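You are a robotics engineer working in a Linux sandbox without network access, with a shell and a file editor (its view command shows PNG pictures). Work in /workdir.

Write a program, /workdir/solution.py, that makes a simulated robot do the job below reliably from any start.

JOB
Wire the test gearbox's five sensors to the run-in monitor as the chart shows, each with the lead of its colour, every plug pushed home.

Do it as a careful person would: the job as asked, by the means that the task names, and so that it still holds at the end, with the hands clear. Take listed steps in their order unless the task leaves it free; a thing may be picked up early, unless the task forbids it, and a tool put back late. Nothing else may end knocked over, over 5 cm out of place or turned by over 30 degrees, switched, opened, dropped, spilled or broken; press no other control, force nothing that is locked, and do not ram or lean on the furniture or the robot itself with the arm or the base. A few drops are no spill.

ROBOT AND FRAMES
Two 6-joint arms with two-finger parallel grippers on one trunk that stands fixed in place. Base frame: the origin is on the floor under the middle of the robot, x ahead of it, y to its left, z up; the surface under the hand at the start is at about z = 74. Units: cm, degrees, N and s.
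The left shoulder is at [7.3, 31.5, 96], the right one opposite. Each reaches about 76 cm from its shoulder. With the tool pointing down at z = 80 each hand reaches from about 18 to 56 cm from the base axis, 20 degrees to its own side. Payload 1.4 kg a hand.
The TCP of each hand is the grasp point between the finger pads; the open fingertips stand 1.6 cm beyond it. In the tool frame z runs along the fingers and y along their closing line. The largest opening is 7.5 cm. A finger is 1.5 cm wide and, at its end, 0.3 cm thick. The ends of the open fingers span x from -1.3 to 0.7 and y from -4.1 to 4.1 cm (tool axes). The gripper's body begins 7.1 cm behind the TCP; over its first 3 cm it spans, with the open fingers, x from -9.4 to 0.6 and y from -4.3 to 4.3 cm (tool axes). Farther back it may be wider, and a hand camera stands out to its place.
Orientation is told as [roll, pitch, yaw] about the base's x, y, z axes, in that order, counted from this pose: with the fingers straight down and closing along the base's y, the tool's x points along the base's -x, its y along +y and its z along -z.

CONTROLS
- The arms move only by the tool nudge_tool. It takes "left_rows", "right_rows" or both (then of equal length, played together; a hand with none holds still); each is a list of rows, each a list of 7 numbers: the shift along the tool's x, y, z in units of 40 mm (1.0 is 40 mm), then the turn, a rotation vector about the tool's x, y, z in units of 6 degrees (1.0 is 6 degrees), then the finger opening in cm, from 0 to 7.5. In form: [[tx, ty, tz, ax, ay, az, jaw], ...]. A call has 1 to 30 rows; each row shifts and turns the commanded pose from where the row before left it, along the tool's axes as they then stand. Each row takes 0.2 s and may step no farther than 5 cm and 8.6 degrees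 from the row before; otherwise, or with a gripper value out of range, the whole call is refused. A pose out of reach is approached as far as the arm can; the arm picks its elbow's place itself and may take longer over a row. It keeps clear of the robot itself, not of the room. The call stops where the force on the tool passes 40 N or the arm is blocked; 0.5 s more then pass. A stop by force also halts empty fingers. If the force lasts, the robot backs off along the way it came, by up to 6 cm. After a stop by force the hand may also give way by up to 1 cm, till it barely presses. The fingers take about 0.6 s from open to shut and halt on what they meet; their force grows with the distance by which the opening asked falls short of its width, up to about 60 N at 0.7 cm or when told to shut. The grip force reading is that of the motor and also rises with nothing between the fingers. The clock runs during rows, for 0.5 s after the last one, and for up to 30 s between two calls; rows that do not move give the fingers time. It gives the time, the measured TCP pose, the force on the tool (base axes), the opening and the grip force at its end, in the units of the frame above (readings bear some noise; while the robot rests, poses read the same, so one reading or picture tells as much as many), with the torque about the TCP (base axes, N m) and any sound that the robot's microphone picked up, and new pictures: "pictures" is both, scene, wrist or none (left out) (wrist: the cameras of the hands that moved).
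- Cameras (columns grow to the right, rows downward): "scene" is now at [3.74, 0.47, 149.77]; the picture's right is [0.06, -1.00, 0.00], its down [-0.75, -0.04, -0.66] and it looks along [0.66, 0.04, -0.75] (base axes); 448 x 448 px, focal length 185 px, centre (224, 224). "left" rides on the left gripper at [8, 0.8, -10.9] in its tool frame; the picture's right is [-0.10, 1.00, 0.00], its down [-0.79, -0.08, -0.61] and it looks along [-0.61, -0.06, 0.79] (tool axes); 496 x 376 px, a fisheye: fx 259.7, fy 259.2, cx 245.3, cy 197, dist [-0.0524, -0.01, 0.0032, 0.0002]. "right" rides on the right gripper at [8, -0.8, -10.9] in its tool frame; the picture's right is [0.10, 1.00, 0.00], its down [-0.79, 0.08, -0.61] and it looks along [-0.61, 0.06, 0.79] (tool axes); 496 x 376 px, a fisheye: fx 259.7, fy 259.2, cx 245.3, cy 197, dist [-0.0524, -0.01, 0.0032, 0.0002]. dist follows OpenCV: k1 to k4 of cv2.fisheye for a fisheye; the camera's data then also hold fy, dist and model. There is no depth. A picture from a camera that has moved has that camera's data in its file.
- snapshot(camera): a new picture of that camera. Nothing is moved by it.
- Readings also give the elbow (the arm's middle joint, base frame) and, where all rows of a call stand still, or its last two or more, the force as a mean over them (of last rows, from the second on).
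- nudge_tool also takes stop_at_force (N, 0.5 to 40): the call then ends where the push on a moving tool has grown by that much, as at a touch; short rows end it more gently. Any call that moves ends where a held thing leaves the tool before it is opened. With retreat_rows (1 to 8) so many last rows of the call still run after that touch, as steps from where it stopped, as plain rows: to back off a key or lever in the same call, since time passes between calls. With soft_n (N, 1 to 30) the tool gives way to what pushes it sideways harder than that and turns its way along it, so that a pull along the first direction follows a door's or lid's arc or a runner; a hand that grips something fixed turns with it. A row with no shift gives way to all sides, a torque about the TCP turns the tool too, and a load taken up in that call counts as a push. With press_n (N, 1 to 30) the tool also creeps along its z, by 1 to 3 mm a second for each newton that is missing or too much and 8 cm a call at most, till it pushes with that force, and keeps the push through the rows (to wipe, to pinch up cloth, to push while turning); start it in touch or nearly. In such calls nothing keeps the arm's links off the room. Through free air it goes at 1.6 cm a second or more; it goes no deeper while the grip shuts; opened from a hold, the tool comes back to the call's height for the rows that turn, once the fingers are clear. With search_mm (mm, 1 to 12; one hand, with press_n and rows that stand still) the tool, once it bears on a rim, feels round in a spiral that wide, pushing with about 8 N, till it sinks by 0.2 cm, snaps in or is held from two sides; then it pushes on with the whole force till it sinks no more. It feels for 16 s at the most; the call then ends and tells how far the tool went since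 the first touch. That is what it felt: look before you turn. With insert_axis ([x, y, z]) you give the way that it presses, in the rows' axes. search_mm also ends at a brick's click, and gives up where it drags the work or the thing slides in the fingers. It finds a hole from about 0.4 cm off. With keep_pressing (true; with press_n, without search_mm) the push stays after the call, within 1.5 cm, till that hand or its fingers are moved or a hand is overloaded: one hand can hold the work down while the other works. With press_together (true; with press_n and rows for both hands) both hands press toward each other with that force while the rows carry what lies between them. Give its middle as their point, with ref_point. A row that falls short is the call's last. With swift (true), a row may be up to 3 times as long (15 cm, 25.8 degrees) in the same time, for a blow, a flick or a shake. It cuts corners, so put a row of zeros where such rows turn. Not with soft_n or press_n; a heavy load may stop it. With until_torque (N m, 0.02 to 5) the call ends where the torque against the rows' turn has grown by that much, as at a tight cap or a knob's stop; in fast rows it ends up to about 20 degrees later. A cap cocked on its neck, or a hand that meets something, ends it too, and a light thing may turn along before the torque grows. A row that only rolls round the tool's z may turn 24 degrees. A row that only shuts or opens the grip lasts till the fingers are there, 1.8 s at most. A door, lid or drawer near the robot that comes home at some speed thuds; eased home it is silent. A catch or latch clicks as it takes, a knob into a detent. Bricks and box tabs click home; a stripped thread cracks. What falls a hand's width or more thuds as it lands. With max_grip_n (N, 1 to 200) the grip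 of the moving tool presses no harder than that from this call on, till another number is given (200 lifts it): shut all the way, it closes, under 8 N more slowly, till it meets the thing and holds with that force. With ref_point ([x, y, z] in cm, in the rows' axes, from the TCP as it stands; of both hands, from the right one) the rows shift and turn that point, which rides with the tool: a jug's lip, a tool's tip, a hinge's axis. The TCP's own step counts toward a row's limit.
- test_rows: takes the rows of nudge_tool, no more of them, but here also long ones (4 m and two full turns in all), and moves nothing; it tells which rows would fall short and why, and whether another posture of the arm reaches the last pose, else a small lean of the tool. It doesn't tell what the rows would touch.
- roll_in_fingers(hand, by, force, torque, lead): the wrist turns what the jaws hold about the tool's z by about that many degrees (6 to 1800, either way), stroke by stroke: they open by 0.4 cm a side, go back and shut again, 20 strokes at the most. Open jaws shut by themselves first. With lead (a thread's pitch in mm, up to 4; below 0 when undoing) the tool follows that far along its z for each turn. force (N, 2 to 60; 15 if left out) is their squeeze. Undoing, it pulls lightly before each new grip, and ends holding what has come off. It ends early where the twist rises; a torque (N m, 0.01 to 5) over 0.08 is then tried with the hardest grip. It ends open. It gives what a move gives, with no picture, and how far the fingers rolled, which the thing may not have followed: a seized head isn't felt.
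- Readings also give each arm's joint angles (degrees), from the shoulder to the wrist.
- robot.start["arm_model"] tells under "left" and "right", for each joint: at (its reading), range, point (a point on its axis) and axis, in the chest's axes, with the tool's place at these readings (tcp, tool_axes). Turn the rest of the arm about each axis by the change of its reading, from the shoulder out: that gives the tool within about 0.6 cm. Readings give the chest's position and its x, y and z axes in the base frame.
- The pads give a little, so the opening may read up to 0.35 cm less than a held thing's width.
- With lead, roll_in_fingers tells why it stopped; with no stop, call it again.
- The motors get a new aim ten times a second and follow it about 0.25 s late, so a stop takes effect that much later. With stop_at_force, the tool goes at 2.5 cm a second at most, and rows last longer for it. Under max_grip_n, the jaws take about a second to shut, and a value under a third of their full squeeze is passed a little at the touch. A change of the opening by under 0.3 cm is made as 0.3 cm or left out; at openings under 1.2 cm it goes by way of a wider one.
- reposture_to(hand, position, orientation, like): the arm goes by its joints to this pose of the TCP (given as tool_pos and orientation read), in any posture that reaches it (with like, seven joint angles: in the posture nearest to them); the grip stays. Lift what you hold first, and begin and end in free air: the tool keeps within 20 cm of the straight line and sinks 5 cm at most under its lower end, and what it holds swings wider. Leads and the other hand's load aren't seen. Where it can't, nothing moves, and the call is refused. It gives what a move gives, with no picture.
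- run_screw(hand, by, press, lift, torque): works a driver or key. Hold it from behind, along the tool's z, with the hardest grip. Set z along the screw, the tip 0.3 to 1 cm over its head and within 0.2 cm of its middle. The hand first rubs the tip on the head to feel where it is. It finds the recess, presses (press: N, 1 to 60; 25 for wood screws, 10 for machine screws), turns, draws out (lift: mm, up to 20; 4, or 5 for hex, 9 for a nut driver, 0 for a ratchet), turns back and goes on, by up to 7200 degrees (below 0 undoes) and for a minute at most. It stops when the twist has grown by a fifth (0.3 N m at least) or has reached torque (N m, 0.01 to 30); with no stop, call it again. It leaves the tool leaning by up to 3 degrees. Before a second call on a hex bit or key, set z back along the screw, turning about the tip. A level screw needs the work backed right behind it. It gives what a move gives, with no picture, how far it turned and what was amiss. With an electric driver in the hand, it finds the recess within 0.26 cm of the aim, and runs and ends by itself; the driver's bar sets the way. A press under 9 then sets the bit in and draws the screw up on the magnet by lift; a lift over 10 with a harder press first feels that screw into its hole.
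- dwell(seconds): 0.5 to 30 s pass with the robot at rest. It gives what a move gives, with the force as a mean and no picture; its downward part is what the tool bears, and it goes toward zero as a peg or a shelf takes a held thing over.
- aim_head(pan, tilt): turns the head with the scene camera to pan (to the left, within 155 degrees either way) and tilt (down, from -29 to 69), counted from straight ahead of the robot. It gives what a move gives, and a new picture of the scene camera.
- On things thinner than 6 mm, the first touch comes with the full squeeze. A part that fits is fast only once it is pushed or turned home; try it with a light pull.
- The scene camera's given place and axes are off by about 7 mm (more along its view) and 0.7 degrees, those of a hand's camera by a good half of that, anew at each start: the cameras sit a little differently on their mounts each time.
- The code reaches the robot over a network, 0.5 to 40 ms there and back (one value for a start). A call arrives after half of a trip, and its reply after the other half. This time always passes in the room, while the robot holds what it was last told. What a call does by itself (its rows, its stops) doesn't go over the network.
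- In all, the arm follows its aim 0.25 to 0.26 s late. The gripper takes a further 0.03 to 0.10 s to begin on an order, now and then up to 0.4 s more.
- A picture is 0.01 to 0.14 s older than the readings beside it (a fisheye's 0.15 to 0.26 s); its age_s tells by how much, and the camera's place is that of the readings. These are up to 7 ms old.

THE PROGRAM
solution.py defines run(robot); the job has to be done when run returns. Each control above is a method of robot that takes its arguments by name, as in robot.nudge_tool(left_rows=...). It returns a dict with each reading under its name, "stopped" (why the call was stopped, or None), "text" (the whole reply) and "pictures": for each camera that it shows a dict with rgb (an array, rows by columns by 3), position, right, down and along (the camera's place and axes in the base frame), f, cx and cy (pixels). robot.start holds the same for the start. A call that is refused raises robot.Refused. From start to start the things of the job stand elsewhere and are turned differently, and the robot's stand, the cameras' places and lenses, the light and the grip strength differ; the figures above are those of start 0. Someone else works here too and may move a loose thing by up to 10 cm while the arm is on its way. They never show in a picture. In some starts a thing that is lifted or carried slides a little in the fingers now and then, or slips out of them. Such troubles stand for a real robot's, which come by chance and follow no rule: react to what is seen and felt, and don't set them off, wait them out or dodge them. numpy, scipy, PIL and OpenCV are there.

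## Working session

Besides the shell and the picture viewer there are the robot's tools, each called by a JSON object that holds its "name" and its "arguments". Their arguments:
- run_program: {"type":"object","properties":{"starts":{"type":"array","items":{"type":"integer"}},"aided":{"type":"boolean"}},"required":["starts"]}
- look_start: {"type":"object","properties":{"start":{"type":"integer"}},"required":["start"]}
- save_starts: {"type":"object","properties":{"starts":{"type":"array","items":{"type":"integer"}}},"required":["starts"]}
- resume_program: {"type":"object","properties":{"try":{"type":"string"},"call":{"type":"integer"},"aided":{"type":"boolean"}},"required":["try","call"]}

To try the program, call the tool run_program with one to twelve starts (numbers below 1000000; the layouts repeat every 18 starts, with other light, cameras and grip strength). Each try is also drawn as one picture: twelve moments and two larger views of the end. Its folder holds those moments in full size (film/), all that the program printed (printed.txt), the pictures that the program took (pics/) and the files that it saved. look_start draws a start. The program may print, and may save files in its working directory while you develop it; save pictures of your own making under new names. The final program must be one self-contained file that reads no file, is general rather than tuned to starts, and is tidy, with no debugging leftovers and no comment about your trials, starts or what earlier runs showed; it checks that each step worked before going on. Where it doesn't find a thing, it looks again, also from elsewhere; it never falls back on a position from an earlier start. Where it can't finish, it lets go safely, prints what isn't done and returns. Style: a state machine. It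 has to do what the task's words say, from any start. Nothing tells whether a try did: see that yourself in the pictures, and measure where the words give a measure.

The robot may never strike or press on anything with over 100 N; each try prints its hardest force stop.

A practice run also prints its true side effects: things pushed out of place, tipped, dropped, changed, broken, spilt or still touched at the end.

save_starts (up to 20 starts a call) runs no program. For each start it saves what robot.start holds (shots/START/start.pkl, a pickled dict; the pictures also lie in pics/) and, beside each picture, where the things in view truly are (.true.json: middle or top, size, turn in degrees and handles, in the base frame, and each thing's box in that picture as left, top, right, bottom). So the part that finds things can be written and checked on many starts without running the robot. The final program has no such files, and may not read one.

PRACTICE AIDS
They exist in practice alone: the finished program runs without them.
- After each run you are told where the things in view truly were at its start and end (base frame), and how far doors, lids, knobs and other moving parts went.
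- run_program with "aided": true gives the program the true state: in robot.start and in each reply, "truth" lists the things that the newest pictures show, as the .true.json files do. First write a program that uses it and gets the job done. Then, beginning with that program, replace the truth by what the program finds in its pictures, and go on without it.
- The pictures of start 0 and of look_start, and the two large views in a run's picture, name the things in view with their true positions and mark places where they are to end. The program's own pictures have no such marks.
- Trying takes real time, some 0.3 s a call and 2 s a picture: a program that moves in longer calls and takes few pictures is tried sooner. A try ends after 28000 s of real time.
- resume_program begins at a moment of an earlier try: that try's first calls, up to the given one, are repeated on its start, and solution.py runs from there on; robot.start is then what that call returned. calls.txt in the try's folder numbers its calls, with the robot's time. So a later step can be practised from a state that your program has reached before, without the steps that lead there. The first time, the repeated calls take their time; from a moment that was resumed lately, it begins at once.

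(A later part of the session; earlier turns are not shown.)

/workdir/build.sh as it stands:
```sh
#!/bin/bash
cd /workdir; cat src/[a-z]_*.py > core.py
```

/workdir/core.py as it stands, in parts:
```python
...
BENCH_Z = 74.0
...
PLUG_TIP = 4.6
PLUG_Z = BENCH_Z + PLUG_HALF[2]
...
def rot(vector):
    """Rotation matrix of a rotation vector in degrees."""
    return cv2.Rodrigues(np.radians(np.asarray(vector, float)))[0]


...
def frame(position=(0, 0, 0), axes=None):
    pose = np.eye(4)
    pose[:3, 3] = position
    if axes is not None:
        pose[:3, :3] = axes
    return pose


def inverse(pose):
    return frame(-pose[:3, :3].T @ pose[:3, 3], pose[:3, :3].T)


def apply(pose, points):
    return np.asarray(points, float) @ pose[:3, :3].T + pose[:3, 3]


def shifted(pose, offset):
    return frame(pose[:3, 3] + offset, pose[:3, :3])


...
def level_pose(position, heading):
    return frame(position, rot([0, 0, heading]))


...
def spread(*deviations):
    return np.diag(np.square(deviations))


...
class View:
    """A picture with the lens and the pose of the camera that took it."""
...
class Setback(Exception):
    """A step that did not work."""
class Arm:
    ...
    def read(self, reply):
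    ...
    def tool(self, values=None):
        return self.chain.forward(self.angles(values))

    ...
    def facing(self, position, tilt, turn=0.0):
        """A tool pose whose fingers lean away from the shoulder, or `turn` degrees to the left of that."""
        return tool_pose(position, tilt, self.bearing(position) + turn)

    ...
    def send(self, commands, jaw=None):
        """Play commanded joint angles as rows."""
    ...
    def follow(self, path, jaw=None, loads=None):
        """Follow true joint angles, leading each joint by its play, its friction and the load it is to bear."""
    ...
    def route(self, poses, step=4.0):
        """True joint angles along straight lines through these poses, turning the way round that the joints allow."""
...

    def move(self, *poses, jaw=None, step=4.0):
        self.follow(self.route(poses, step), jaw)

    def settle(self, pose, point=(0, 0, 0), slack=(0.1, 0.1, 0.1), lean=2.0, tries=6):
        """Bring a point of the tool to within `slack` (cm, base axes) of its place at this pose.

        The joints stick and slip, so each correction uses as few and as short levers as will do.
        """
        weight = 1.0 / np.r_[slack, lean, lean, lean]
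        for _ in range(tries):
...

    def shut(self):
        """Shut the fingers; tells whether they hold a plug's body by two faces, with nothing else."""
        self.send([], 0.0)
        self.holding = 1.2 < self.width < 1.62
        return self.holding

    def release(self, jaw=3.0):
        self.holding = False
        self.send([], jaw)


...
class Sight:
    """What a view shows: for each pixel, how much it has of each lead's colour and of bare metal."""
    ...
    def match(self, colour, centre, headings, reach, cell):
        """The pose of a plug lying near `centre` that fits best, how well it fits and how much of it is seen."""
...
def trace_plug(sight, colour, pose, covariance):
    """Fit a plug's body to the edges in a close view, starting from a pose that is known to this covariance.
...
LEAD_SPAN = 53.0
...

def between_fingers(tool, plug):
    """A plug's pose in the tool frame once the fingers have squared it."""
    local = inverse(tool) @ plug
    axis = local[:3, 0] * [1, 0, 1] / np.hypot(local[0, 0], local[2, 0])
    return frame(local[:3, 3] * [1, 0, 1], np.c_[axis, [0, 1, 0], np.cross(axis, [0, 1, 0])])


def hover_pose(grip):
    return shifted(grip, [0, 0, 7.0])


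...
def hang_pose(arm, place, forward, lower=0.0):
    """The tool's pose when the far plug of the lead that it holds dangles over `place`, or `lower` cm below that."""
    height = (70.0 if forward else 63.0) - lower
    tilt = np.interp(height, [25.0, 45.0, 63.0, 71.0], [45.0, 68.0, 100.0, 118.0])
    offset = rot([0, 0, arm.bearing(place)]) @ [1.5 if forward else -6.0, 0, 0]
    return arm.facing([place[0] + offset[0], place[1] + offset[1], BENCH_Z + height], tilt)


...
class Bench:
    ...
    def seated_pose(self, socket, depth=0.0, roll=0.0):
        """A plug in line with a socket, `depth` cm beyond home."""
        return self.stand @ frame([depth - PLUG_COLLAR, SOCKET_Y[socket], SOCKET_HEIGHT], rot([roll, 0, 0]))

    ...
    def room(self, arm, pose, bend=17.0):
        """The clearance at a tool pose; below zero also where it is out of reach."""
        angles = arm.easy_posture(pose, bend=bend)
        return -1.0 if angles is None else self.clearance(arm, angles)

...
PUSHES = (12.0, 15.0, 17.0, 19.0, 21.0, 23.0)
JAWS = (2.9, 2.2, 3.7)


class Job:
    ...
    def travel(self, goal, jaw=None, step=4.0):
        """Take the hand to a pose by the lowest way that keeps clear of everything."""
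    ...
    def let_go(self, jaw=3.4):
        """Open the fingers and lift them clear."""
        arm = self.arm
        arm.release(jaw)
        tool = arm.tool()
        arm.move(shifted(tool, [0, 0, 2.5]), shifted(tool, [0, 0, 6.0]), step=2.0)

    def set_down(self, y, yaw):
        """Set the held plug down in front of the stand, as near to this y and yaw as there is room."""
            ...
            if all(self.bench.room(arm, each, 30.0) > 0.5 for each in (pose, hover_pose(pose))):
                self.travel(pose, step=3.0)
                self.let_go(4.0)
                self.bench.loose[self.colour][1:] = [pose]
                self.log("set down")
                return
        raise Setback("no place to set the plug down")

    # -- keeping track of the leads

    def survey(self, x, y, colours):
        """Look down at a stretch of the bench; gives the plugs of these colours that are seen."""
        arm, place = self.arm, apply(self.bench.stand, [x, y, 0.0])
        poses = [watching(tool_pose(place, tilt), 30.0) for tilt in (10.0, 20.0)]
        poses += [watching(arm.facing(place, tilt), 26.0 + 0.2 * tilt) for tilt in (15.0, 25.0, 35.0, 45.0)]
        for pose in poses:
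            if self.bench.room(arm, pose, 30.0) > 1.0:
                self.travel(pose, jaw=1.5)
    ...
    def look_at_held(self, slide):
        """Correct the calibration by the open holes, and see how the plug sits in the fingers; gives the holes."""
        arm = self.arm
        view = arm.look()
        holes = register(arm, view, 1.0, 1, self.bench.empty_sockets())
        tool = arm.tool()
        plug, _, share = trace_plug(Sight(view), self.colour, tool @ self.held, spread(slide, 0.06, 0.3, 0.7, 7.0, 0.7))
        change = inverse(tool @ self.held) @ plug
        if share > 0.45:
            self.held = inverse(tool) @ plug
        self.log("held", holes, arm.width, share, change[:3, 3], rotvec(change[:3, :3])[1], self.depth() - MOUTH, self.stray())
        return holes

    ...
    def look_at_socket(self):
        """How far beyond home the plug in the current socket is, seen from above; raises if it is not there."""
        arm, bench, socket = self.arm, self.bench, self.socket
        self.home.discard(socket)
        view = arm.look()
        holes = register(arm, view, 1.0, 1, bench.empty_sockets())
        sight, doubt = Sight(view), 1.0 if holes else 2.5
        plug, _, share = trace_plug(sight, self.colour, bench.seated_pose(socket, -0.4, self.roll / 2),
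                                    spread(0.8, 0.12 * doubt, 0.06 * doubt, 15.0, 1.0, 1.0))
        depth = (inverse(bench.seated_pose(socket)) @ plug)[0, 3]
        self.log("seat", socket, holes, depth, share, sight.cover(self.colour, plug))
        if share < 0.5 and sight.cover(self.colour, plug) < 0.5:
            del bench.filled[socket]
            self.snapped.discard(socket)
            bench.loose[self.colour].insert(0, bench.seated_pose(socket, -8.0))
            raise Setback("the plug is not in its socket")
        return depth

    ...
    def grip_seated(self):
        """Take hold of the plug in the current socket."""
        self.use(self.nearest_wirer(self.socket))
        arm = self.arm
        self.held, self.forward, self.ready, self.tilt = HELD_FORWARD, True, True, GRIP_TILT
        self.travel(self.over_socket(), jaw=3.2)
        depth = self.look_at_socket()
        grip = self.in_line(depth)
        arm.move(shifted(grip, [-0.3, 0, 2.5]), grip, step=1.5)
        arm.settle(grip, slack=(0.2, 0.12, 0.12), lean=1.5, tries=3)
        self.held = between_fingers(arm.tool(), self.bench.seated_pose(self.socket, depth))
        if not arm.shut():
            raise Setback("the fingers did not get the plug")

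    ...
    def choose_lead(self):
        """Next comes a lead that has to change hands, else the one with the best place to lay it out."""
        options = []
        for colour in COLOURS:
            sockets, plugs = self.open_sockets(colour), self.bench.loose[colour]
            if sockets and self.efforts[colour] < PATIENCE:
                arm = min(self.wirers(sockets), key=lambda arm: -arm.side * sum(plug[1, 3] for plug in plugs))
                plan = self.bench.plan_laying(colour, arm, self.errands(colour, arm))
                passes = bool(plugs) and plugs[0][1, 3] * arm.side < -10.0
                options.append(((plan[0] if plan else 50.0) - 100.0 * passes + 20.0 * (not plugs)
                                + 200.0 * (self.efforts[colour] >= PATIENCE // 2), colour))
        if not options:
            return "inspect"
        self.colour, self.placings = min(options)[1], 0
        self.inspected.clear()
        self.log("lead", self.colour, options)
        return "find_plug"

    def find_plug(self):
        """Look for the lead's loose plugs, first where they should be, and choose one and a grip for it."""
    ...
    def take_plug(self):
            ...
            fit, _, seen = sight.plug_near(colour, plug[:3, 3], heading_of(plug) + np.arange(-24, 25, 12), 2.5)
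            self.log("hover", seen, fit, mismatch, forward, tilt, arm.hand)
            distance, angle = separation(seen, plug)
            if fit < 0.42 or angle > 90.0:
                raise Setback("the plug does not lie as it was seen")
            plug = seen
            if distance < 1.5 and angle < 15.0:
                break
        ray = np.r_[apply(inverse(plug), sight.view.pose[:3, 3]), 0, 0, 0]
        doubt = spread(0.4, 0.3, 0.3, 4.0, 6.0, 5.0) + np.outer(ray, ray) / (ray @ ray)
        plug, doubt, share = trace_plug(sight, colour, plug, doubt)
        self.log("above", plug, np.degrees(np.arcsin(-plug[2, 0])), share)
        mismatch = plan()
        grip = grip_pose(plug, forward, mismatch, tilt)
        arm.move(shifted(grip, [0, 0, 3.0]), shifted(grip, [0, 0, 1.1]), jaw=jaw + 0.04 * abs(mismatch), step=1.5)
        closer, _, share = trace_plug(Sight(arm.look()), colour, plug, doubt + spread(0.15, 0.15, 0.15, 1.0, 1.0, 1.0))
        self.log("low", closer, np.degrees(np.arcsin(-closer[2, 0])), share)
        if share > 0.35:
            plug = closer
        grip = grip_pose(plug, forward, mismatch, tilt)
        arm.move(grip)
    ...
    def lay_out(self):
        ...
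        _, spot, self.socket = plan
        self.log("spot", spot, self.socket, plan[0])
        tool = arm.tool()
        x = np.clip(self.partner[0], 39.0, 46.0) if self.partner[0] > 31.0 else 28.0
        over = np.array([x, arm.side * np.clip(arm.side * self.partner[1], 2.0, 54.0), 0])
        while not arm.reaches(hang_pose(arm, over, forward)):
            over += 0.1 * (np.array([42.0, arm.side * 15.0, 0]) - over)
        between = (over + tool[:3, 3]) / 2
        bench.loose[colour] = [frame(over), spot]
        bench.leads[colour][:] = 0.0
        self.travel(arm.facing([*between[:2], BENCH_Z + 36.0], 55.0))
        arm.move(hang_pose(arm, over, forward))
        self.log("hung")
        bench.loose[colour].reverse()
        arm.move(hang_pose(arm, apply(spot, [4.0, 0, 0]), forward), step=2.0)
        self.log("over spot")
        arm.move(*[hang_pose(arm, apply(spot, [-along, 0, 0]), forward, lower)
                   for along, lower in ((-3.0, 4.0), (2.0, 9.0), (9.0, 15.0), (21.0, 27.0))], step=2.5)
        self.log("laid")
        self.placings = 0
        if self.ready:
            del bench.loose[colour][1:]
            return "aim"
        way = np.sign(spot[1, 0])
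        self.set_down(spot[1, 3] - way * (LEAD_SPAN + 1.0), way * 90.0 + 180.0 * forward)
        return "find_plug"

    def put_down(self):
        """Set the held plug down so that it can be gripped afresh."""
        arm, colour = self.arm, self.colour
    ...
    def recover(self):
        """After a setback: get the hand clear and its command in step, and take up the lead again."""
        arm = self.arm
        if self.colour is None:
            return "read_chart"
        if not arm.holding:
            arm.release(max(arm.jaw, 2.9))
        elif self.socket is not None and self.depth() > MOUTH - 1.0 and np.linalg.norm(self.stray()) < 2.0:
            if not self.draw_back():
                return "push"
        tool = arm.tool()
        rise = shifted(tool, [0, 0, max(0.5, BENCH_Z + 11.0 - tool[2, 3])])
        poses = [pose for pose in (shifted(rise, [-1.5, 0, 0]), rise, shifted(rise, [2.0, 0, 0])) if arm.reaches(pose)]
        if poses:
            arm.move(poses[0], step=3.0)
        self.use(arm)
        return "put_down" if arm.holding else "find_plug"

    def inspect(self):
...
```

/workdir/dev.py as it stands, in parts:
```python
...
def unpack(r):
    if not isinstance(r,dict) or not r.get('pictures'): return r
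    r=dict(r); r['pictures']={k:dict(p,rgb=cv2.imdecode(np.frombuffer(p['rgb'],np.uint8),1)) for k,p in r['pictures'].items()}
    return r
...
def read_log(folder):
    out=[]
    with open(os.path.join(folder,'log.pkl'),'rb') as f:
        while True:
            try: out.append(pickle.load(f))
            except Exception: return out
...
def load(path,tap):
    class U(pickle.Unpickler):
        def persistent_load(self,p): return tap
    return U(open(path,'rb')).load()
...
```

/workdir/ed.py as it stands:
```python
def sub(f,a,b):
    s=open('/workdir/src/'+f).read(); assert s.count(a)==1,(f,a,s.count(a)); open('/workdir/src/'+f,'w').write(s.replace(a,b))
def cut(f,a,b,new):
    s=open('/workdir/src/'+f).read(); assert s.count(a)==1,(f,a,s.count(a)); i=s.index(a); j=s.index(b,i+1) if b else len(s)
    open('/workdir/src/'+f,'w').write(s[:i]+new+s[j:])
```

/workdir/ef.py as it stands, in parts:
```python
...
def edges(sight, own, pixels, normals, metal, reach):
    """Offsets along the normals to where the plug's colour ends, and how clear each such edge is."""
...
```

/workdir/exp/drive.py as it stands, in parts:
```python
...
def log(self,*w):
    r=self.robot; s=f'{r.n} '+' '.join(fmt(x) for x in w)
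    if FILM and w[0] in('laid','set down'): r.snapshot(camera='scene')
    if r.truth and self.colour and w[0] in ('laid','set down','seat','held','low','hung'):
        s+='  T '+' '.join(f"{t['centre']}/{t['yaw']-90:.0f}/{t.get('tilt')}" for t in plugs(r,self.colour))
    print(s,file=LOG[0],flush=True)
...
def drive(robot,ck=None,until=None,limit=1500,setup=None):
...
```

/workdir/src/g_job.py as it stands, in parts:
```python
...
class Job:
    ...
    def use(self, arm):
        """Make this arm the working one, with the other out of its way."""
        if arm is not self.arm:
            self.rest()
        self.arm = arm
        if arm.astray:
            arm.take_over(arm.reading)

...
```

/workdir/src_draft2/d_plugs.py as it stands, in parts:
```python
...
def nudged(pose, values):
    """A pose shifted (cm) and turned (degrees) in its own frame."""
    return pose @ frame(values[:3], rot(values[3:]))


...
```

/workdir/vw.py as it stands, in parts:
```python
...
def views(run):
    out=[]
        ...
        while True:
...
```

```bash
cd /workdir; cat ev3.py; grep -h -A3 " above " runs/031_start*/dev.txt | grep -E "above|low|gripped|!!" | awk '{print}' | head -150 | cut -c1-200
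```

```text
import sys; sys.path[:0]=['/workdir']
from core import *
import pickle
O=pickle.load(open('/tmp/ev2o.pkl','rb'))
def ev(name,score,n=8,show=False):
    E=[[],[]]
    for run,k,colour,(tip,kind,noisy),R in O:
        R=[r for r in R[:n] if r]
        for r in R: r['d']=abs(rotvec((inverse(noisy)@r['pose'])[:3,:3])[1])
        r=max(R,key=score); e=apply(r['pose'],[4.6,0,0])[2]-tip; E[kind].append(e)
        if show and abs(e)>.3: print(run,k,kind,colour,round(e,2),round(r['good'].mean(),2),np.round([apply(q['pose'],[4.6,0,0])[2]-tip for q in R],2))
    print(name,*['| %d mean %.3f med %.3f std %.3f n>.3 %d n>.5 %d'%(len(e),e.mean(),np.median(abs(e)),e.std(),(abs(e)>.3).sum(),(abs(e)>.5).sum()) for e in map(np.array,E)])
def sc(w,p=0.015,q=0,d=0):
    def f(r):
        bare=np.mean(1-ramp(r['ins'][d],.1,.5))
        return r['good'].mean()-w*bare-p*r['prior']-q*np.log(1+(r['d']/2.5)**2)
    return f
if __name__=='__main__':
  for w in (.5,1,2):
    for q in (0,.02,.04,.08): ev(f'w{w} q{q}',sc(w,.015,q))
  ev('x',sc(1,.015,.04),8,True)
60 above <38.6,-29.2,74.75,-171> -1.22 0.87
63 low <38.6,-29.0,74.55,-172> 0.74 0.81  T [37.6, -28.8, 74.7]/-171/90 [38.4, -33.5, 74.7]/-171/90
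67 gripped 1.40 False False
85 above <37.9,-15.5,75.33,-116> 1.22 0.91
88 low <37.7,-15.4,75.35,-116> 0.40 0.81  T [36.5, 16.4, 74.8]/-230/80 [37.3, -16.3, 74.7]/65/90
91 gripped 1.37 True True
127 above <38.7,-1.5,74.80,-15> -2.67 0.78
130 low <38.5,-1.2,75.04,-17> -0.43 0.56  T [40.0, -0.9, 74.9]/-15/90 [48.0, 27.8, 79.0]/-180/91
132 gripped 1.43 True True
154 above <38.1,55.1,74.89,176> -2.13 0.78
157 low <37.9,55.1,74.79,176> -2.01 0.85  T [36.5, 59.9, 74.7]/-182/90 [36.3, 55.1, 74.7]/-182/90
159 gripped 1.40 False False
172 above <41.4,50.0,75.26,97> 6.80 0.96
175 low <41.4,50.1,75.13,97> 4.72 0.96  T [40.9, 52.2, 74.9]/-81/90 [36.3, -0.7, 74.7]/82/90
179 gripped 1.37 True True
218 above <33.4,44.7,74.73,26> 2.83 1.00
221 low <33.4,44.7,74.59,26> 1.94 0.97  T [48.0, 6.0, 79.0]/-180/91 [34.5, 45.4, 74.7]/42/90
225 gripped 1.40 True True
318 above <40.0,51.4,74.93,89> 9.26 1.00
321 low <40.0,51.4,74.88,89> 8.15 0.98  T [48.0, 6.0, 79.0]/-180/90 [39.8, 53.4, 74.7]/-270/84
323 gripped 1.37 True True
366 above <34.3,-47.9,74.92,162> -2.47 0.89
369 low <34.5,-47.8,74.66,161> 0.16 0.83  T [35.9, -41.8, 74.7]/-198/90 [34.4, -46.4, 74.7]/-198/90
373 gripped 1.40 False False
390 above <38.8,11.1,74.58,154> -0.45 0.51
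393 low <38.4,11.4,75.14,153> -3.66 0.36  T [51.3, -36.6, 74.7]/-60/90 [36.2, 13.3, 75.2]/-235/71
396 !! blue, take_plug: the fingers shut to 1.88 cm, so not on the plug alone
408 above <39.5,11.4,74.70,153> 0.55 0.51
411 low <38.5,11.9,75.72,153> -6.93 0.46  T [51.3, -36.6, 74.7]/-60/90 [36.3, 13.3, 75.2]/-237/70
413 !! blue, take_plug: the fingers shut to 1.99 cm, so not on the plug alone
429 above <38.8,11.6,75.03,151> 1.52 0.53
432 low <37.8,12.0,75.98,150> -2.99 0.58  T [51.3, -36.6, 74.7]/-60/90 [36.3, 13.2, 75.2]/-241/71
434 !! blue, take_plug: the fingers shut to 1.96 cm, so not on the plug alone
451 above <39.0,11.3,74.76,149> 0.00 0.52
454 low <38.1,11.7,75.81,149> -7.09 0.44  T [51.3, -36.6, 74.7]/-60/90 [36.6, 13.5, 75.3]/-239/68
457 !! blue, take_plug: the fingers shut to 1.93 cm, so not on the plug alone
472 above <37.9,12.4,76.58,149> 0.41 0.76
475 low <38.1,12.2,76.22,149> 4.28 0.65  T [51.3, -36.6, 74.7]/-60/90 [36.5, 13.5, 75.3]/-239/68
478 !! blue, take_plug: the fingers shut to 1.79 cm, so not on the plug alone
492 above <38.4,11.2,74.66,148> -0.35 0.50
495 low <38.0,11.5,75.13,147> -3.82 0.27  T [51.3, -36.6, 74.7]/-60/90 [36.0, 13.6, 75.2]/-236/70
497 !! blue, take_plug: the fingers shut to 1.88 cm, so not on the plug alone
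512 above <37.2,12.5,76.30,149> -1.54 0.69
515 low <37.2,12.4,76.17,150> -0.47 0.55  T [51.3, -36.6, 74.7]/-60/90 [35.9, 13.5, 75.3]/-238/70
519 gripped 1.40 False False
532 above <38.5,-41.9,74.58,-86> 0.04 1.00
535 low <38.5,-41.8,74.68,-86> -0.58 0.89  T [40.1, -42.4, 74.7]/-85/90 [35.1, 9.3, 75.0]/6/76
538 gripped 1.40 True True
570 above <28.7,-27.5,75.42,-141> 1.21 0.92
573 low <28.6,-27.3,75.36,-140> 0.42 0.81  T [48.0, 17.2, 79.0]/1/90 [28.4, -27.6, 74.8]/-167/90
577 gripped 1.37 True True
599 above <49.7,51.2,74.67,174> -2.36 0.59
602 low <49.7,51.2,74.51,174> -0.97 0.81  T [47.8, 51.6, 74.7]/-184/90 [47.4, 46.8, 74.7]/-184/90
604 gripped 1.40 False False
617 above <41.5,52.7,74.51,84> 3.37 0.99
620 low <41.5,52.7,74.60,84> 3.39 0.90  T [34.8, -1.3, 75.7]/-140/59 [41.4, 54.4, 74.7]/86/90
623 gripped 1.40 True True
696 above <46.2,43.8,74.43,56> 3.65 0.98
699 low <46.1,43.8,74.47,56> 2.11 0.95  T [46.6, 45.3, 74.8]/-122/90 [45.9, 22.6, 78.8]/-178/95
701 gripped 1.40 True True
723 above <35.8,34.8,74.54,158> -1.73 0.76
726 low <35.7,34.8,74.40,158> -1.71 0.65  T [36.4, 40.9, 74.7]/-208/90 [33.9, 35.6, 74.7]/-200/90
728 gripped 1.40 False False
741 above <50.2,52.9,74.43,56> 2.12 1.00
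744 low <50.1,52.9,74.47,56> 0.02 0.99  T [50.4, 54.3, 74.7]/58/90 [28.6, 1.3, 74.7]/-150/63
746 gripped 1.40 True True
787 above <47.7,38.9,74.45,44> 2.37 0.96
790 low <47.7,38.9,74.43,44> 0.61 0.88  T [48.0, -3.0, 79.0]/0/91 [48.5, 40.4, 74.7]/61/90
792 gripped 1.40 True True
834 above <43.3,22.6,74.59,54> -1.82 0.97
837 low <43.3,22.6,74.52,54> -5.29 0.94  T [48.0, -8.2, 79.0]/-180/91 [44.1, 24.3, 75.1]/-124/97
841 gripped 1.37 True True
60 above <43.9,-23.7,74.78,-169> -1.42 0.89
63 low <43.7,-23.7,74.70,-169> -0.10 0.86  T [42.4, -22.8, 74.7]/-167/90 [43.5, -27.5, 74.7]/-167/90
65 gripped 1.40 False False
82 above <32.7,-19.7,75.72,-84> 1.64 0.93
85 low <32.7,-19.6,75.57,-84> 0.75 0.76  T [32.0, 19.3, 75.0]/-212/90 [32.8, -20.0, 74.7]/-81/90
87 gripped 1.42 True True
117 above <34.2,-0.4,75.15,-144> -2.75 0.81
120 low <34.1,-0.5,75.31,-145> -1.38 0.74  T [32.4, -0.6, 74.8]/38/90 [48.0, 32.8, 79.0]/0/91
122 gripped 1.42 False False
132 above <35.5,3.5,75.33,-149> -3.96 0.90
135 low <35.6,3.5,75.33,-148> -2.70 0.78  T [33.8, 3.6, 74.8]/34/90 [48.0, 32.8, 79.0]/0/91
138 gripped 1.39 False False
193 above <32.6,2.7,75.21,-143> 1.10 0.74
196 low <32.7,2.7,75.38,-143> 0.62 0.81  T [31.1, 2.8, 74.8]/38/90 [48.0, 32.8, 79.0]/0/91
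198 gripped 1.38 True True
244 above <48.7,50.0,74.89,178> -1.04 0.70
247 low <48.6,50.0,74.82,177> -0.07 0.88  T [45.3, 55.9, 74.7]/-188/90 [45.3, 51.0, 74.7]/-181/90
249 gripped 1.40 False False
264 above <35.4,-22.9,74.97,-92> 2.72 0.97
267 low <35.5,-23.0,74.92,-92> 0.75 0.92  T [36.0, -23.7, 74.7]/-92/90 [35.9, 34.4, 75.5]/-257/64
269 gripped 1.38 True True
320 above <29.6,-17.8,75.59,-144> 3.59 0.96
323 low <29.6,-17.9,75.53,-144> 1.78 0.79  T [46.8, 27.6, 79.0]/0/91 [28.7, -17.4, 74.8]/-250/90
325 gripped 1.39 True True
349 above <45.1,37.0,74.79,173> 1.78 0.63
352 low <45.1,37.0,74.63,173> 2.54 0.38  T [41.2, 38.5, 74.7]/-186/90 [42.1, 32.5, 74.7]/-176/90
354 gripped 1.39 False False
410 above <40.4,-42.5,74.93,-128> 2.18 0.97
413 low <40.5,-42.6,74.95,-128> 1.31 0.78  T [37.6, -39.6, 74.7]/-81/90 [40.7, -42.6, 74.7]/-23/90
416 gripped 1.38 True True
452 above <31.7,-14.5,74.71,-67> 1.77 0.85
455 low <31.8,-14.3,74.90,-66> 1.45 0.83  T [32.8, -14.8, 74.7]/-121/90 [48.0, 22.2, 79.0]/-181/90
457 gripped 1.37 True True
499 above <40.1,58.8,74.96,174> -1.60 0.79
502 low <40.2,58.7,74.87,174> 0.52 0.86  T [36.6, 59.8, 74.7]/-184/90 [36.4, 54.9, 74.7]/-184/90
504 gripped 1.39 False False
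517 above <53.0,49.0,74.96,64> 2.80 1.00
520 low <52.9,49.1,74.90,63> 1.90 1.00  T [35.8, -1.1, 75.9]/-146/86 [52.0, 51.8, 74.7]/67/90
522 gripped 1.38 True True
549 above <46.6,48.7,75.02,109> 1.39 0.75
552 low <46.6,48.8,74.95,109> 0.55 0.60  T [44.7, 51.6, 74.7]/-107/90 [48.0, 11.0, 79.0]/0/91
555 gripped 1.43 False False
577 above <39.6,50.6,75.09,117> 3.82 1.00
580 low <39.8,50.8,75.06,116> 2.82 0.82  T [37.4, 53.3, 74.7]/-98/90 [48.0, 11.0, 79.0]/0/91
583 gripped 1.38 True True
60 above <42.5,-25.2,74.66,-148> -0.81 0.86
63 low <42.4,-25.3,74.56,-148> -0.21 0.77  T [39.0, -27.1, 74.7]/-151/90 [41.4, -31.3, 74.7]/-151/90
65 gripped 1.40 False False
79 above <43.5,-15.0,74.80,-49> -2.60 0.91
82 low <43.5,-14.9,74.93,-49> 0.86 0.70  T [34.7, 22.3, 75.0]/-226/90 [43.2, -16.8, 74.7]/-51/90
86 gripped 1.40 True True
112 above <34.0,-0.1,75.42,-130> 4.71 0.82
115 low <34.1,-0.0,75.43,-130> 5.74 0.69  T [32.4, -2.3, 75.0]/48/90 [48.0, 32.8, 79.0]/0/90
117 gripped 1.37 True True
153 above <43.4,-46.3,74.88,-168> -2.80 0.85
156 low <43.4,-46.3,74.70,-168> -0.28 0.76  T [38.7, -42.7, 74.7]/-170/90 [39.5, -47.4, 74.7]/-170/90
158 gripped 1.40 False False
171 above <53.1,-33.8,74.78,-67> 2.76 1.00
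174 low <53.2,-33.7,74.63,-67> 0.90 0.94  T [51.6, -36.7, 74.7]/-71/90 [36.3, 15.6, 75.0]/-219/75
176 gripped 1.40 True True
219 above <30.3,-15.5,75.08,-111> -0.51 0.98
222 low <30.2,-15.6,75.18,-112> -1.19 0.71  T [48.0, 22.2, 79.0]/0/91 [28.8, -17.4, 74.7]/13/90
224 gripped 1.40 True True
261 above <40.7,46.1,74.83,175> -3.17 0.77
264 low <40.7,46.1,74.68,175> -1.85 0.74  T [39.9, 44.5, 74.7]/-187/90 [39.3, 39.8, 74.7]/-187/90
266 gripped 1.40 False False
279 above <39.7,49.4,74.67,86> 2.21 0.97
282 low <39.7,49.4,74.72,87> 0.96 0.88  T [40.9, 49.1, 74.7]/85/90
284 gripped 1.40 True True
310 above <33.2,45.1,74.81,123> 1.14 0.99
313 low <33.4,45.2,74.85,123> -0.73 0.99  T [33.9, 45.0, 74.7]/-75/90 [48.0, 2.0, 79.0]/0/91
315 gripped 1.37 True True
337 above <45.8,52.1,74.87,178> 0.04 0.85
340 low <45.8,52.1,74.76,178> -0.69 0.85  T [44.6, 54.8, 74.7]/-183/90 [45.3, 50.1, 74.7]/-184/90
342 gripped 1.40 False False
355 above <39.8,47.3,74.68,83> 2.47 0.99
358 low <39.7,47.3,74.74,82> 0.29 0.87  T [41.1, 47.0, 74.7]/-99/90
360 gripped 1.40 True True
```

```bash
cd /workdir; cat >> src/d_plugs.py <<'EOF'


def trace_lying_plug(sight, colour, flat):
    """Like `trace_plug`, for a plug that lies flat, or rests on its pin's tip with its lead holding the body up."""
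    eye, fits = sight.view.pose[:3, 3], []
    for pitch, roll in ((0.0, 0.0), (12.0, 0.0), (12.0, 45.0), (22.0, 0.0), (22.0, 45.0)):
        rise = max(0.0, PLUG_TIP * np.sin(np.radians(pitch)) - 0.5)
        pose = shifted(flat, (eye - flat[:3, 3]) * rise / (eye[2] - flat[2, 3])) @ frame(axes=rot([0, pitch, 0]) @ rot([roll, 0, 0]))
        ray = np.r_[apply(inverse(pose), eye), 0, 0, 0]
        fit = trace_plug(sight, colour, pose, spread(0.4, 0.3, 0.3, 4.0 + 0.6 * pitch, 6.0, 5.0) + np.outer(ray, ray) / (ray @ ray))
        fits.append((fit[2] - 0.08 * (pitch > 0) - 0.002 * pitch, fit))
        if pitch == 0 and fit[2] > 0.8:
            break
    return max(fits, key=lambda fit: fit[0])[1]
EOF
./build.sh; cat > ev4.py <<'EOF'
import sys; sys.path[:0]=['/workdir']
from core import *
from dev import *
import re,glob
for run in sorted(glob.glob('runs/031_start*')):
    log={e[0]:e for e in read_log(run)}
    V=[];f=open(run+'/views.pkl','rb')
    while True:
        try: V.append(pickle.load(f))
        except Exception: break
    V={v['n']:v for v in V}
    L=open(run+'/dev.txt').read().split('\n')
    for i,l in enumerate(L):
        m=re.match(r'(\d+) hover <([-\d.]+),([-\d.]+),([-\d.]+),([-\d]+)>',l)
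        if m and ' above ' in L[i+1]:
            n=int(m[1]); v=V[n]; view=View(unpack(log[n][3])['pictures'][v['hand']],v['pose']); s=Sight(view)
            flat=level_pose([float(m[k]) for k in (2,3,4)],float(m[5]))
            p,_,share=trace_lying_plug(s,v['colour'],flat)
            old=L[i+1].split()
            if float(old[-1])<0.82: print(run[-7:],n,v['colour'],'old',old[2:],'new',p[:3,3],'%.0f'%np.degrees(np.arcsin(-p[2,0])),'roll %.0f'%np.degrees(np.arctan2(p[2,1],p[2,2])),'%.2f'%share,L[i+2].split('T')[-1])
EOF
time python ev4.py
```

```text
_start0 127 yellow old ['<38.7,-1.5,74.80,-15>', '-2.67', '0.78'] new [38.74 -1.5  74.79] -3 roll -2 0.80  [40.0, -0.9, 74.9]/-15/90 [48.0, 27.8, 79.0]/-180/91
_start0 154 white old ['<38.1,55.1,74.89,176>', '-2.13', '0.78'] new [38.1 55.1 74.9] -2 roll 1 0.78  [36.5, 59.9, 74.7]/-182/90 [36.3, 55.1, 74.7]/-182/90
_start0 390 blue old ['<38.8,11.1,74.58,154>', '-0.45', '0.51'] new [37.5  12.03 75.61] 12 roll -25 1.00  [51.3, -36.6, 74.7]/-60/90 [36.2, 13.3, 75.2]/-235/71
_start0 408 blue old ['<39.5,11.4,74.70,153>', '0.55', '0.51'] new [37.97 12.46 76.29] 16 roll 45 1.00  [51.3, -36.6, 74.7]/-60/90 [36.3, 13.3, 75.2]/-237/70
_start0 429 blue old ['<38.8,11.6,75.03,151>', '1.52', '0.53'] new [37.74 12.42 76.21] 15 roll 51 1.00  [51.3, -36.6, 74.7]/-60/90 [36.3, 13.2, 75.2]/-241/71
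_start0 451 blue old ['<39.0,11.3,74.76,149>', '0.00', '0.52'] new [37.84 11.78 75.85] 15 roll 51 1.00  [51.3, -36.6, 74.7]/-60/90 [36.6, 13.5, 75.3]/-239/68
_start0 472 blue old ['<37.9,12.4,76.58,149>', '0.41', '0.76'] new [38.29 12.35 76.16] 18 roll 50 1.00  [51.3, -36.6, 74.7]/-60/90 [36.5, 13.5, 75.3]/-239/68
_start0 492 blue old ['<38.4,11.2,74.66,148>', '-0.35', '0.50'] new [37.23 12.2  75.67] 13 roll -30 1.00  [51.3, -36.6, 74.7]/-60/90 [36.0, 13.6, 75.2]/-236/70
_start0 512 blue old ['<37.2,12.5,76.30,149>', '-1.54', '0.69'] new [37.59 12.39 75.91] 13 roll 48 0.98  [51.3, -36.6, 74.7]/-60/90 [35.9, 13.5, 75.3]/-238/70
_start0 599 red old ['<49.7,51.2,74.67,174>', '-2.36', '0.59'] new [49.67 51.24 74.69] -2 roll -1 0.58  [47.8, 51.6, 74.7]/-184/90 [47.4, 46.8, 74.7]/-184/90
_start0 723 green old ['<35.8,34.8,74.54,158>', '-1.73', '0.76'] new [35.82 34.82 74.54] -2 roll 0 0.76  [36.4, 40.9, 74.7]/-208/90 [33.9, 35.6, 74.7]/-200/90
start10 117 yellow old ['<34.2,-0.4,75.15,-144>', '-2.75', '0.81'] new [35.69  0.56 74.02] 13 roll 34 0.90  [32.4, -0.6, 74.8]/38/90 [48.0, 32.8, 79.0]/0/91
start10 193 yellow old ['<32.6,2.7,75.21,-143>', '1.10', '0.74'] new [32.58  2.72 75.21] 1 roll -1 0.74  [31.1, 2.8, 74.8]/38/90 [48.0, 32.8, 79.0]/0/91
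start10 244 red old ['<48.7,50.0,74.89,178>', '-1.04', '0.70'] new [48.67 50.02 74.89] -1 roll -1 0.70  [45.3, 55.9, 74.7]/-188/90 [45.3, 51.0, 74.7]/-181/90
start10 349 green old ['<45.1,37.0,74.79,173>', '1.78', '0.63'] new [47.03 36.64 72.97] 10 roll 41 0.93  [41.2, 38.5, 74.7]/-186/90 [42.1, 32.5, 74.7]/-176/90
start10 499 white old ['<40.1,58.8,74.96,174>', '-1.60', '0.79'] new [40.12 58.78 74.96] -2 roll -2 0.79  [36.6, 59.8, 74.7]/-184/90 [36.4, 54.9, 74.7]/-184/90
start10 549 white old ['<46.6,48.7,75.02,109>', '1.39', '0.75'] new [46.59 48.74 75.03] 1 roll -0 0.75  [44.7, 51.6, 74.7]/-107/90 [48.0, 11.0, 79.0]/0/91
_start4 261 green old ['<40.7,46.1,74.83,175>', '-3.17', '0.77'] new [43.17 45.76 73.28] 12 roll 39 0.97  [39.9, 44.5, 74.7]/-187/90 [39.3, 39.8, 74.7]/-187/90
_start4 450 white old ['<36.1,60.5,74.99,180>', '-0.90', '0.74'] new [38.6  60.45 73.49] 12 roll 37 0.92  [36.1, 63.6, 74.7]/-182/90 [35.9, 58.8, 74.7]/-182/90
_start4 474 white old ['<39.7,-0.6,75.48,-134>', '1.68', '0.75'] new [38.69 -2.21 76.45] 12 roll 17 0.83  [56.5, 45.9, 74.7]/-131/90 [36.7, -5.3, 76.3]/-102/80
_start4 676 white old ['<44.4,-30.9,74.95,-108>', '-0.17', '0.80'] new [ 44.37 -30.92  74.95] -0 roll -0 0.80  [38.7, 15.4, 74.7]/-114/90 [42.6, -33.3, 74.8]/70/90
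_start4 694 white old ['<49.4,-33.2,75.20,-80>', '-1.53', '0.80'] new [ 49.43 -33.24  75.2 ] -1 roll -2 0.80  [48.6, -35.6, 74.7]/-80/90 [36.1, 12.1, 75.0]/-159/76
_start4 714 white old ['<53.8,-37.8,74.93,-121>', '-1.10', '0.77'] new [ 54.62 -36.11  73.8 ] 13 roll 61 0.91  [36.2, 9.8, 75.1]/48/73 [51.4, -40.4, 74.7]/17/90
_start6 145 white old ['<34.0,53.3,74.67,-175>', '-2.00', '0.76'] new [35.76 53.33 73.47] 11 roll 25 0.87  [34.4, 51.4, 74.7]/-177/90 [34.6, 46.6, 74.7]/-178/90
_start6 269 red old ['<46.0,48.2,74.76,-167>', '-3.31', '0.74'] new [45.95 48.19 74.76] -3 roll -2 0.74  [41.9, 49.1, 74.7]/-168/90 [46.5, 45.5, 74.7]/-169/90
_start6 352 green old ['<40.3,36.6,74.72,157>', '-2.65', '0.76'] new [42.53 35.52 73.06] 10 roll 37 0.96  [40.2, 35.5, 74.7]/-205/90 [36.4, 41.3, 74.7]/-223/90
_start6 403 green old ['<42.1,36.9,74.78,116>', '-2.46', '0.44'] new [42.07 37.19 74.91] 8 roll 49 0.80  [43.1, 36.7, 75.0]/-67/90 [48.0, -3.0, 79.0]/0/90
_start6 417 green old ['<41.5,38.3,75.88,116>', '-5.90', '0.71'] new [41.9  37.16 74.93] 9 roll 54 0.80  [42.9, 36.6, 75.0]/-67/90 [48.0, -3.0, 79.0]/0/90
_start6 430 green old ['<40.4,35.6,74.83,130>', '-2.19', '0.46'] new [40.38 35.89 74.96] 9 roll 53 0.80  [41.0, 35.2, 75.0]/-53/90 [48.0, -3.0, 79.0]/0/90
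_start6 446 green old ['<33.5,41.8,75.65,137>', '-6.63', '0.77'] new [34.09 41.18 75.  ] 1 roll -20 0.92  [34.8, 40.8, 75.0]/-45/90 [48.0, -3.0, 79.0]/0/90
_start6 494 green old ['<37.4,-34.7,74.85,-121>', '-2.07', '0.76'] new [ 38.57 -32.42  73.3 ] 13 roll 51 0.98  [34.5, -37.2, 74.7]/-123/90 [48.0, 11.6, 79.0]/0/91
_start6 509 green old ['<37.6,-37.3,74.98,-123>', '0.83', '0.77'] new [ 38.81 -35.11  73.46] 14 roll 48 0.98  [34.5, -39.7, 74.8]/-125/89 [48.0, 11.6, 79.0]/0/91
_start6 557 green old ['<43.9,40.4,74.68,103>', '-3.12', '0.81'] new [44.22 38.28 73.18] 11 roll 42 0.94  [45.6, 40.3, 74.8]/-79/90 [48.0, -3.0, 79.0]/0/91
_start6 675 blue old ['<41.2,-11.0,74.73,-20>', '3.67', '0.64'] new [ 41.24 -10.97  74.73] 4 roll 1 0.63  [48.0, 17.2, 79.0]/0/90 [42.0, -13.3, 74.7]/-202/90
real	0m12.430s
user	0m12.402s
sys	0m0.200s
```

```bash
cd /workdir; cat > /tmp/p.py <<'EOF'
from ed import *
cut('d_plugs.py','def trace_lying_plug',None,'''def rolled(plug, angle):
    return plug @ frame(axes=rot([angle, 0, 0]))


def trace_lying_plug(sight, colour, flat):
    """Like `trace_plug`, for a plug that lies flat, or that its lead holds on an edge or on the pin's tip."""
    eye, fits = sight.view.pose[:3, 3], []
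    for pitch, roll in itertools.product((0.0, 12.0, 22.0), (0.0, 45.0)):
        rise = max(0.006 * roll, PLUG_TIP * np.sin(np.radians(pitch)) - 0.5)
        pose = shifted(flat, (eye - flat[:3, 3]) * rise / (eye[2] - flat[2, 3]))
        pose = rolled(nudged(pose, [0, 0, 0, 0, pitch, 0]), roll)
        ray = np.r_[apply(inverse(pose), eye), 0, 0, 0]
        doubt = spread(0.4, 0.3, 0.3, 14.0 if fits else 4.0, 6.0, 5.0) + np.outer(ray, ray) / (ray @ ray)
        plug, doubt, share = trace_plug(sight, colour, pose, doubt)
        if not fits and share > 0.8:
            return plug, doubt, share
        sunk = max(0.0, PLUG_Z + rise - 0.3 - plug[2, 3])
        fits.append((share - 0.4 * sunk - 0.1 * bool(fits) - 0.002 * pitch, plug, doubt, share))
    return max(fits, key=lambda fit: fit[0])[1:]
''')
EOF
PYTHONPATH=. python /tmp/p.py; ./build.sh; python ev4.py | awk '$0 !~ /roll -?[0-3] /'
```

```text
_start0 390 blue old ['<38.8,11.1,74.58,154>', '-0.45', '0.51'] new [37.8  11.88 75.42] 14 roll 57 1.00  [51.3, -36.6, 74.7]/-60/90 [36.2, 13.3, 75.2]/-235/71
_start0 408 blue old ['<39.5,11.4,74.70,153>', '0.55', '0.51'] new [37.97 12.46 76.29] 16 roll 45 1.00  [51.3, -36.6, 74.7]/-60/90 [36.3, 13.3, 75.2]/-237/70
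_start0 429 blue old ['<38.8,11.6,75.03,151>', '1.52', '0.53'] new [37.73 12.42 76.21] 15 roll 52 1.00  [51.3, -36.6, 74.7]/-60/90 [36.3, 13.2, 75.2]/-241/71
_start0 451 blue old ['<39.0,11.3,74.76,149>', '0.00', '0.52'] new [37.78 11.83 75.89] 15 roll -33 1.00  [51.3, -36.6, 74.7]/-60/90 [36.6, 13.5, 75.3]/-239/68
_start0 472 blue old ['<37.9,12.4,76.58,149>', '0.41', '0.76'] new [38.3  12.35 76.16] 18 roll 50 1.00  [51.3, -36.6, 74.7]/-60/90 [36.5, 13.5, 75.3]/-239/68
_start0 492 blue old ['<38.4,11.2,74.66,148>', '-0.35', '0.50'] new [37.27 12.18 75.64] 14 roll -31 1.00  [51.3, -36.6, 74.7]/-60/90 [36.0, 13.6, 75.2]/-236/70
_start0 512 blue old ['<37.2,12.5,76.30,149>', '-1.54', '0.69'] new [37.57 12.4  75.93] 13 roll 49 0.98  [51.3, -36.6, 74.7]/-60/90 [35.9, 13.5, 75.3]/-238/70
_start4 474 white old ['<39.7,-0.6,75.48,-134>', '1.68', '0.75'] new [38.66 -2.25 76.47] 13 roll 17 0.87  [56.5, 45.9, 74.7]/-131/90 [36.7, -5.3, 76.3]/-102/80
_start6 403 green old ['<42.1,36.9,74.78,116>', '-2.46', '0.44'] new [42.14 37.07 74.97] -4 roll 59 0.99  [43.1, 36.7, 75.0]/-67/90 [48.0, -3.0, 79.0]/0/90
_start6 417 green old ['<41.5,38.3,75.88,116>', '-5.90', '0.71'] new [42.02 36.94 74.97] -4 roll 57 0.98  [42.9, 36.6, 75.0]/-67/90 [48.0, -3.0, 79.0]/0/90
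_start6 430 green old ['<40.4,35.6,74.83,130>', '-2.19', '0.46'] new [40.52 35.73 75.  ] -3 roll 58 0.98  [41.0, 35.2, 75.0]/-53/90 [48.0, -3.0, 79.0]/0/90
_start6 446 green old ['<33.5,41.8,75.65,137>', '-6.63', '0.77'] new [34.29 40.98 74.9 ] -3 roll 65 1.00  [34.8, 40.8, 75.0]/-45/90 [48.0, -3.0, 79.0]/0/90
```

```bash
cd /workdir; cat > /tmp/p.py <<'EOF'
from ed import *
sub('b_arm.py','''    def shut(self):
        """Shut the fingers; tells whether they hold a plug's body by two faces, with nothing else."""
        self.send([], 0.0)
        self.holding = 1.2 < self.width < 1.62
''','''    def shut(self, on_edge):
        """Shut the fingers; tells whether they hold a plug's body alone, by two faces or, if it is on edge, two edges."""
        self.send([], 0.0)
        self.holding = 1.2 < self.width < (2.12 if on_edge else 1.62)
''')
sub('b_arm.py','''    def move(self, *poses, jaw=None, step=4.0):
        self.follow(self.route(poses, step), jaw)
''','''    def move(self, *poses, jaw=None, step=4.0):
        self.follow(self.route(poses, step), jaw)

    def haul(self, *poses, step=4.0):
        """Like `move`, where something may hold the hand back; gives how far below its goal it stays."""
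        path = self.route(poses, step)
        self.follow(path, loads=np.zeros((len(path), 6)))
        return poses[-1][2, 3] - self.tool()[2, 3]
''')
sub('g_job.py','''        ray = np.r_[apply(inverse(plug), sight.view.pose[:3, 3]), 0, 0, 0]
        doubt = spread(0.4, 0.3, 0.3, 4.0, 6.0, 5.0) + np.outer(ray, ray) / (ray @ ray)
        plug, doubt, share = trace_plug(sight, colour, plug, doubt)
        self.log("above", plug, np.degrees(np.arcsin(-plug[2, 0])), share)
''','''        plug, doubt, share = trace_lying_plug(sight, colour, plug)
        self.log("above", plug, np.degrees(np.arcsin(-plug[2, 0])), np.degrees(np.arctan2(plug[2, 1], plug[2, 2])), share)
''')
sub('g_job.py','''        if not arm.shut():
            raise Setback(f"the fingers shut''','''        if not arm.shut(on_edge=np.abs(plug[2, 1:3]).min() > 0.2):
            raise Setback(f"the fingers shut''')
sub('g_job.py','''        if not arm.shut():
            raise Setback("the fingers did not''','''        if not arm.shut(on_edge=True):
            raise Setback("the fingers did not''')
cut('g_job.py','''        tool = arm.tool()
        plug, _, share = trace_plug(Sight(view), self.colour, tool @ self.held,''','''        change = inverse''','''        tool, sight = arm.tool(), Sight(view)
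        edge = np.interp(arm.width, [1.5, 1.8, 1.93, 2.0], [0.0, 19.0, 30.0, 45.0])
        fits = {roll: trace_plug(sight, self.colour, rolled(tool @ self.held, roll), spread(slide, 0.06, 0.3, 0.7 + 0.1 * edge, 7.0, 0.7))
                for roll in {edge, -edge}}
        plug, _, share = max(fits.values(), key=lambda fit: fit[2])
        plug = tool @ squared(inverse(tool) @ plug)
''')
cut('e_bench.py','def between_fingers','def hover_pose','''def squared(plug):
    """A plug's pose in the tool frame, rolled so that its sides face the fingers."""
    return rolled(plug, np.degrees(np.arctan2(plug[1, 2], plug[1, 1])))


def between_fingers(tool, plug):
    """A plug's pose in the tool frame once the fingers have shut on it."""
    local = inverse(tool) @ plug
    axis = local[:3, 0] * [1, 0, 1] / np.hypot(local[0, 0], local[2, 0])
    return frame(local[:3, 3] * [1, 0, 1], np.c_[axis, [0, 1, 0], np.cross(axis, [0, 1, 0])])


''')
sub('g_job.py','''        fits = {roll: trace_plug(sight, self.colour, rolled(tool @ self.held, roll), spread(slide, 0.06, 0.3, 0.7 + 0.1 * edge, 7.0, 0.7))
                for roll in {edge, -edge}}
        plug, _, share = max(fits.values(), key=lambda fit: fit[2])
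''','''        doubt = spread(slide, 0.06, 0.3, 0.7 + 0.1 * edge, 7.0, 0.7)
        plug, _, share = max((trace_plug(sight, self.colour, rolled(tool @ self.held, roll), doubt) for roll in {edge, -edge}),
                             key=lambda fit: fit[2])
''')
sub('g_job.py','''        sight, doubt = Sight(view), 1.0 if holes else 2.5
        plug, _, share = trace_plug(sight, self.colour, bench.seated_pose(socket, -0.4, self.roll / 2),
                                    spread(0.8, 0.12 * doubt, 0.06 * doubt, 15.0, 1.0, 1.0))
''','''        sight, doubt = Sight(view), spread(0.8, 0.12, 0.06, 15.0, 1.0, 1.0) if holes else spread(0.8, 0.3, 0.15, 15.0, 1.0, 1.0)
        plug, _, share = max((trace_plug(sight, self.colour, bench.seated_pose(socket, -0.4, roll), doubt)
                              for roll in (self.roll / 2, self.roll / 2 + 45.0)), key=lambda fit: fit[2])
''')
sub('g_job.py','''JAWS = (2.9, 2.2, 3.7)
''','''JAWS = (2.9, 2.3, 3.7)
TUGS = ((0.0, 30.0, 6.0), (0.0, -30.0, 6.0), (-16.0, 0.0, 0.0), (0.0, 42.0, 16.0), (0.0, -42.0, 16.0))
''')
sub('g_job.py','''    # -- keeping track of the leads
''','''    def hang(self, over):
        """Raise the lead till it hangs free over this place; tells whether it does.

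        One that is caught drags the hand down, and is tugged to one side and the other.
        """
        arm = self.arm
        pose = hang_pose(arm, over, self.forward)
        lag = arm.haul(pose)
        self.log("hung", lag)
        for x, y, lower in TUGS:
            tug = hang_pose(arm, over + [x, arm.side * y, 0], self.forward, lower)
            if lag > 1.7 and self.bench.room(arm, tug) > 1.0:
                arm.haul(hang_pose(arm, over, self.forward, lower + 3.0), tug)
                self.log("hung", "tug", tug[2, 3] - arm.tool()[2, 3], arm.force)
                lag = arm.haul(pose, step=2.0)
                arm.read(self.robot.dwell(seconds=3.0))
                self.log("hung", lag)
        return lag <= 1.7

    # -- keeping track of the leads
''')
cut('g_job.py','''        bench.loose[colour] = [frame(over), spot]''','''        return "find_plug"

    def put_down''','''        bench.loose[colour] = [frame(over), spot]
        bench.leads[colour][:] = 0.0
        self.travel(arm.facing([*between[:2], BENCH_Z + 36.0], 55.0))
        span = LEAD_SPAN + 1.0
        if self.hang(over):
            arm.haul(hang_pose(arm, apply(spot, [4.0, 0, 0]), forward), step=2.0)
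        else:
            spot, span, self.ready = level_pose([*over[:2], PLUG_Z], arm.side * 80.0), 40.0, False
            self.tried.append((self.plug, (arm, forward, self.tilt)))
        bench.loose[colour] = [spot, frame(over)]
        self.log("over spot")
        arm.haul(*[hang_pose(arm, apply(spot, [-along, 0, 0]), forward, lower)
                   for along, lower in ((-3.0, 4.0), (2.0, 9.0), (9.0, 15.0), (21.0, 27.0))], step=2.5)
        self.log("laid")
        self.placings = 0
        if self.ready:
            del bench.loose[colour][1:]
            return "aim"
        way = np.sign(spot[1, 0])
        self.set_down(spot[1, 3] - way * span, way * 90.0 + 180.0 * forward)
''')
sub('g_job.py','''        return "put_down" if arm.holding else "find_plug"
''','''        if not arm.holding:
            return "find_plug"
        return "lay_out" if tool[2, 3] > BENCH_Z + 45.0 else "put_down"
''')
EOF
PYTHONPATH=. python /tmp/p.py; ./build.sh; cat exp/e19.py; cat > solution.py <<'EOF'
import sys; sys.path[:0]=['/workdir','/workdir/exp']
from drive import drive
def run(robot): drive(robot,ck='031_start10/ck/0354_lay_out.pkl',limit=470)
EOF
ls runs/031_start10/ck/035*; python -c "
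import numpy as np,sys
from core import *
p=frame(axes=rot([0,30,0])@rot([25,0,0])); print(np.round(squared(p),2))"
```

```text
from core import *
import core
from drive import *
CASES={'031_start6/ck/0123_aim.pkl':(7,3,9,1,5,2,8,6,4,1,3,9,2,1),'031_start10/ck/0420_aim.pkl':(2,3,4,5,8,9,8,9,5,4,3,2)}
def run(robot):
    ck=list(CASES)[int(robot.start['time']>float(open('/workdir/exp/T').read()))]
    def setup(job):
        arm=job.arm
        for socket in CASES[ck]:
            job.socket=socket; job.misses=0; st='aim'; job.pushes[socket]=0; n=job.robot.n; job.snapped.clear()
            try:
                while st!='check_seat': job.state=st; st=getattr(job,st)()
                job.log('TRY',socket,job.misses,socket in job.snapped,job.robot.n-n)
                job.use(arm)
                job.draw_back()
            except Setback as e:
                job.log('SETBACK',e); job.draw_back(); job.use(arm)
        job.state=None
    drive(robot,ck=ck,setup=setup)
runs/031_start10/ck/0354_lay_out.pkl
runs/031_start10/ck/0357_recover.pkl
runs/031_start10/ck/0358_recover.pkl
[[ 0.87 -0.    0.5   0.  ]
 [ 0.    1.    0.    0.  ]
 [-0.5  -0.    0.87  0.  ]
 [ 0.    0.    0.    1.  ]]
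```

```bash
cd /workdir; cat > /tmp/p.py <<'EOF'
from ed import *
sub('g_job.py','''        if not arm.holding:
            arm.release(max(arm.jaw, 2.9))
        elif self.socket''','''        if not arm.holding:
            arm.release(max(arm.jaw, 2.9))
        elif arm.tool()[2, 3] > BENCH_Z + 45.0:
            self.use(arm)
            return "lay_out"
        elif self.socket''')
sub('g_job.py','''        if not arm.holding:
            return "find_plug"
        return "lay_out" if tool[2, 3] > BENCH_Z + 45.0 else "put_down"
''','''        return "put_down" if arm.holding else "find_plug"
''')
EOF
PYTHONPATH=. python /tmp/p.py; ./build.sh; touch FILM; sed -i "s/if FILM and w\[0\] in('laid','set down')/if FILM and w[0] in('laid','set down','hung')/" exp/drive.py
```

```text
(no output)
```

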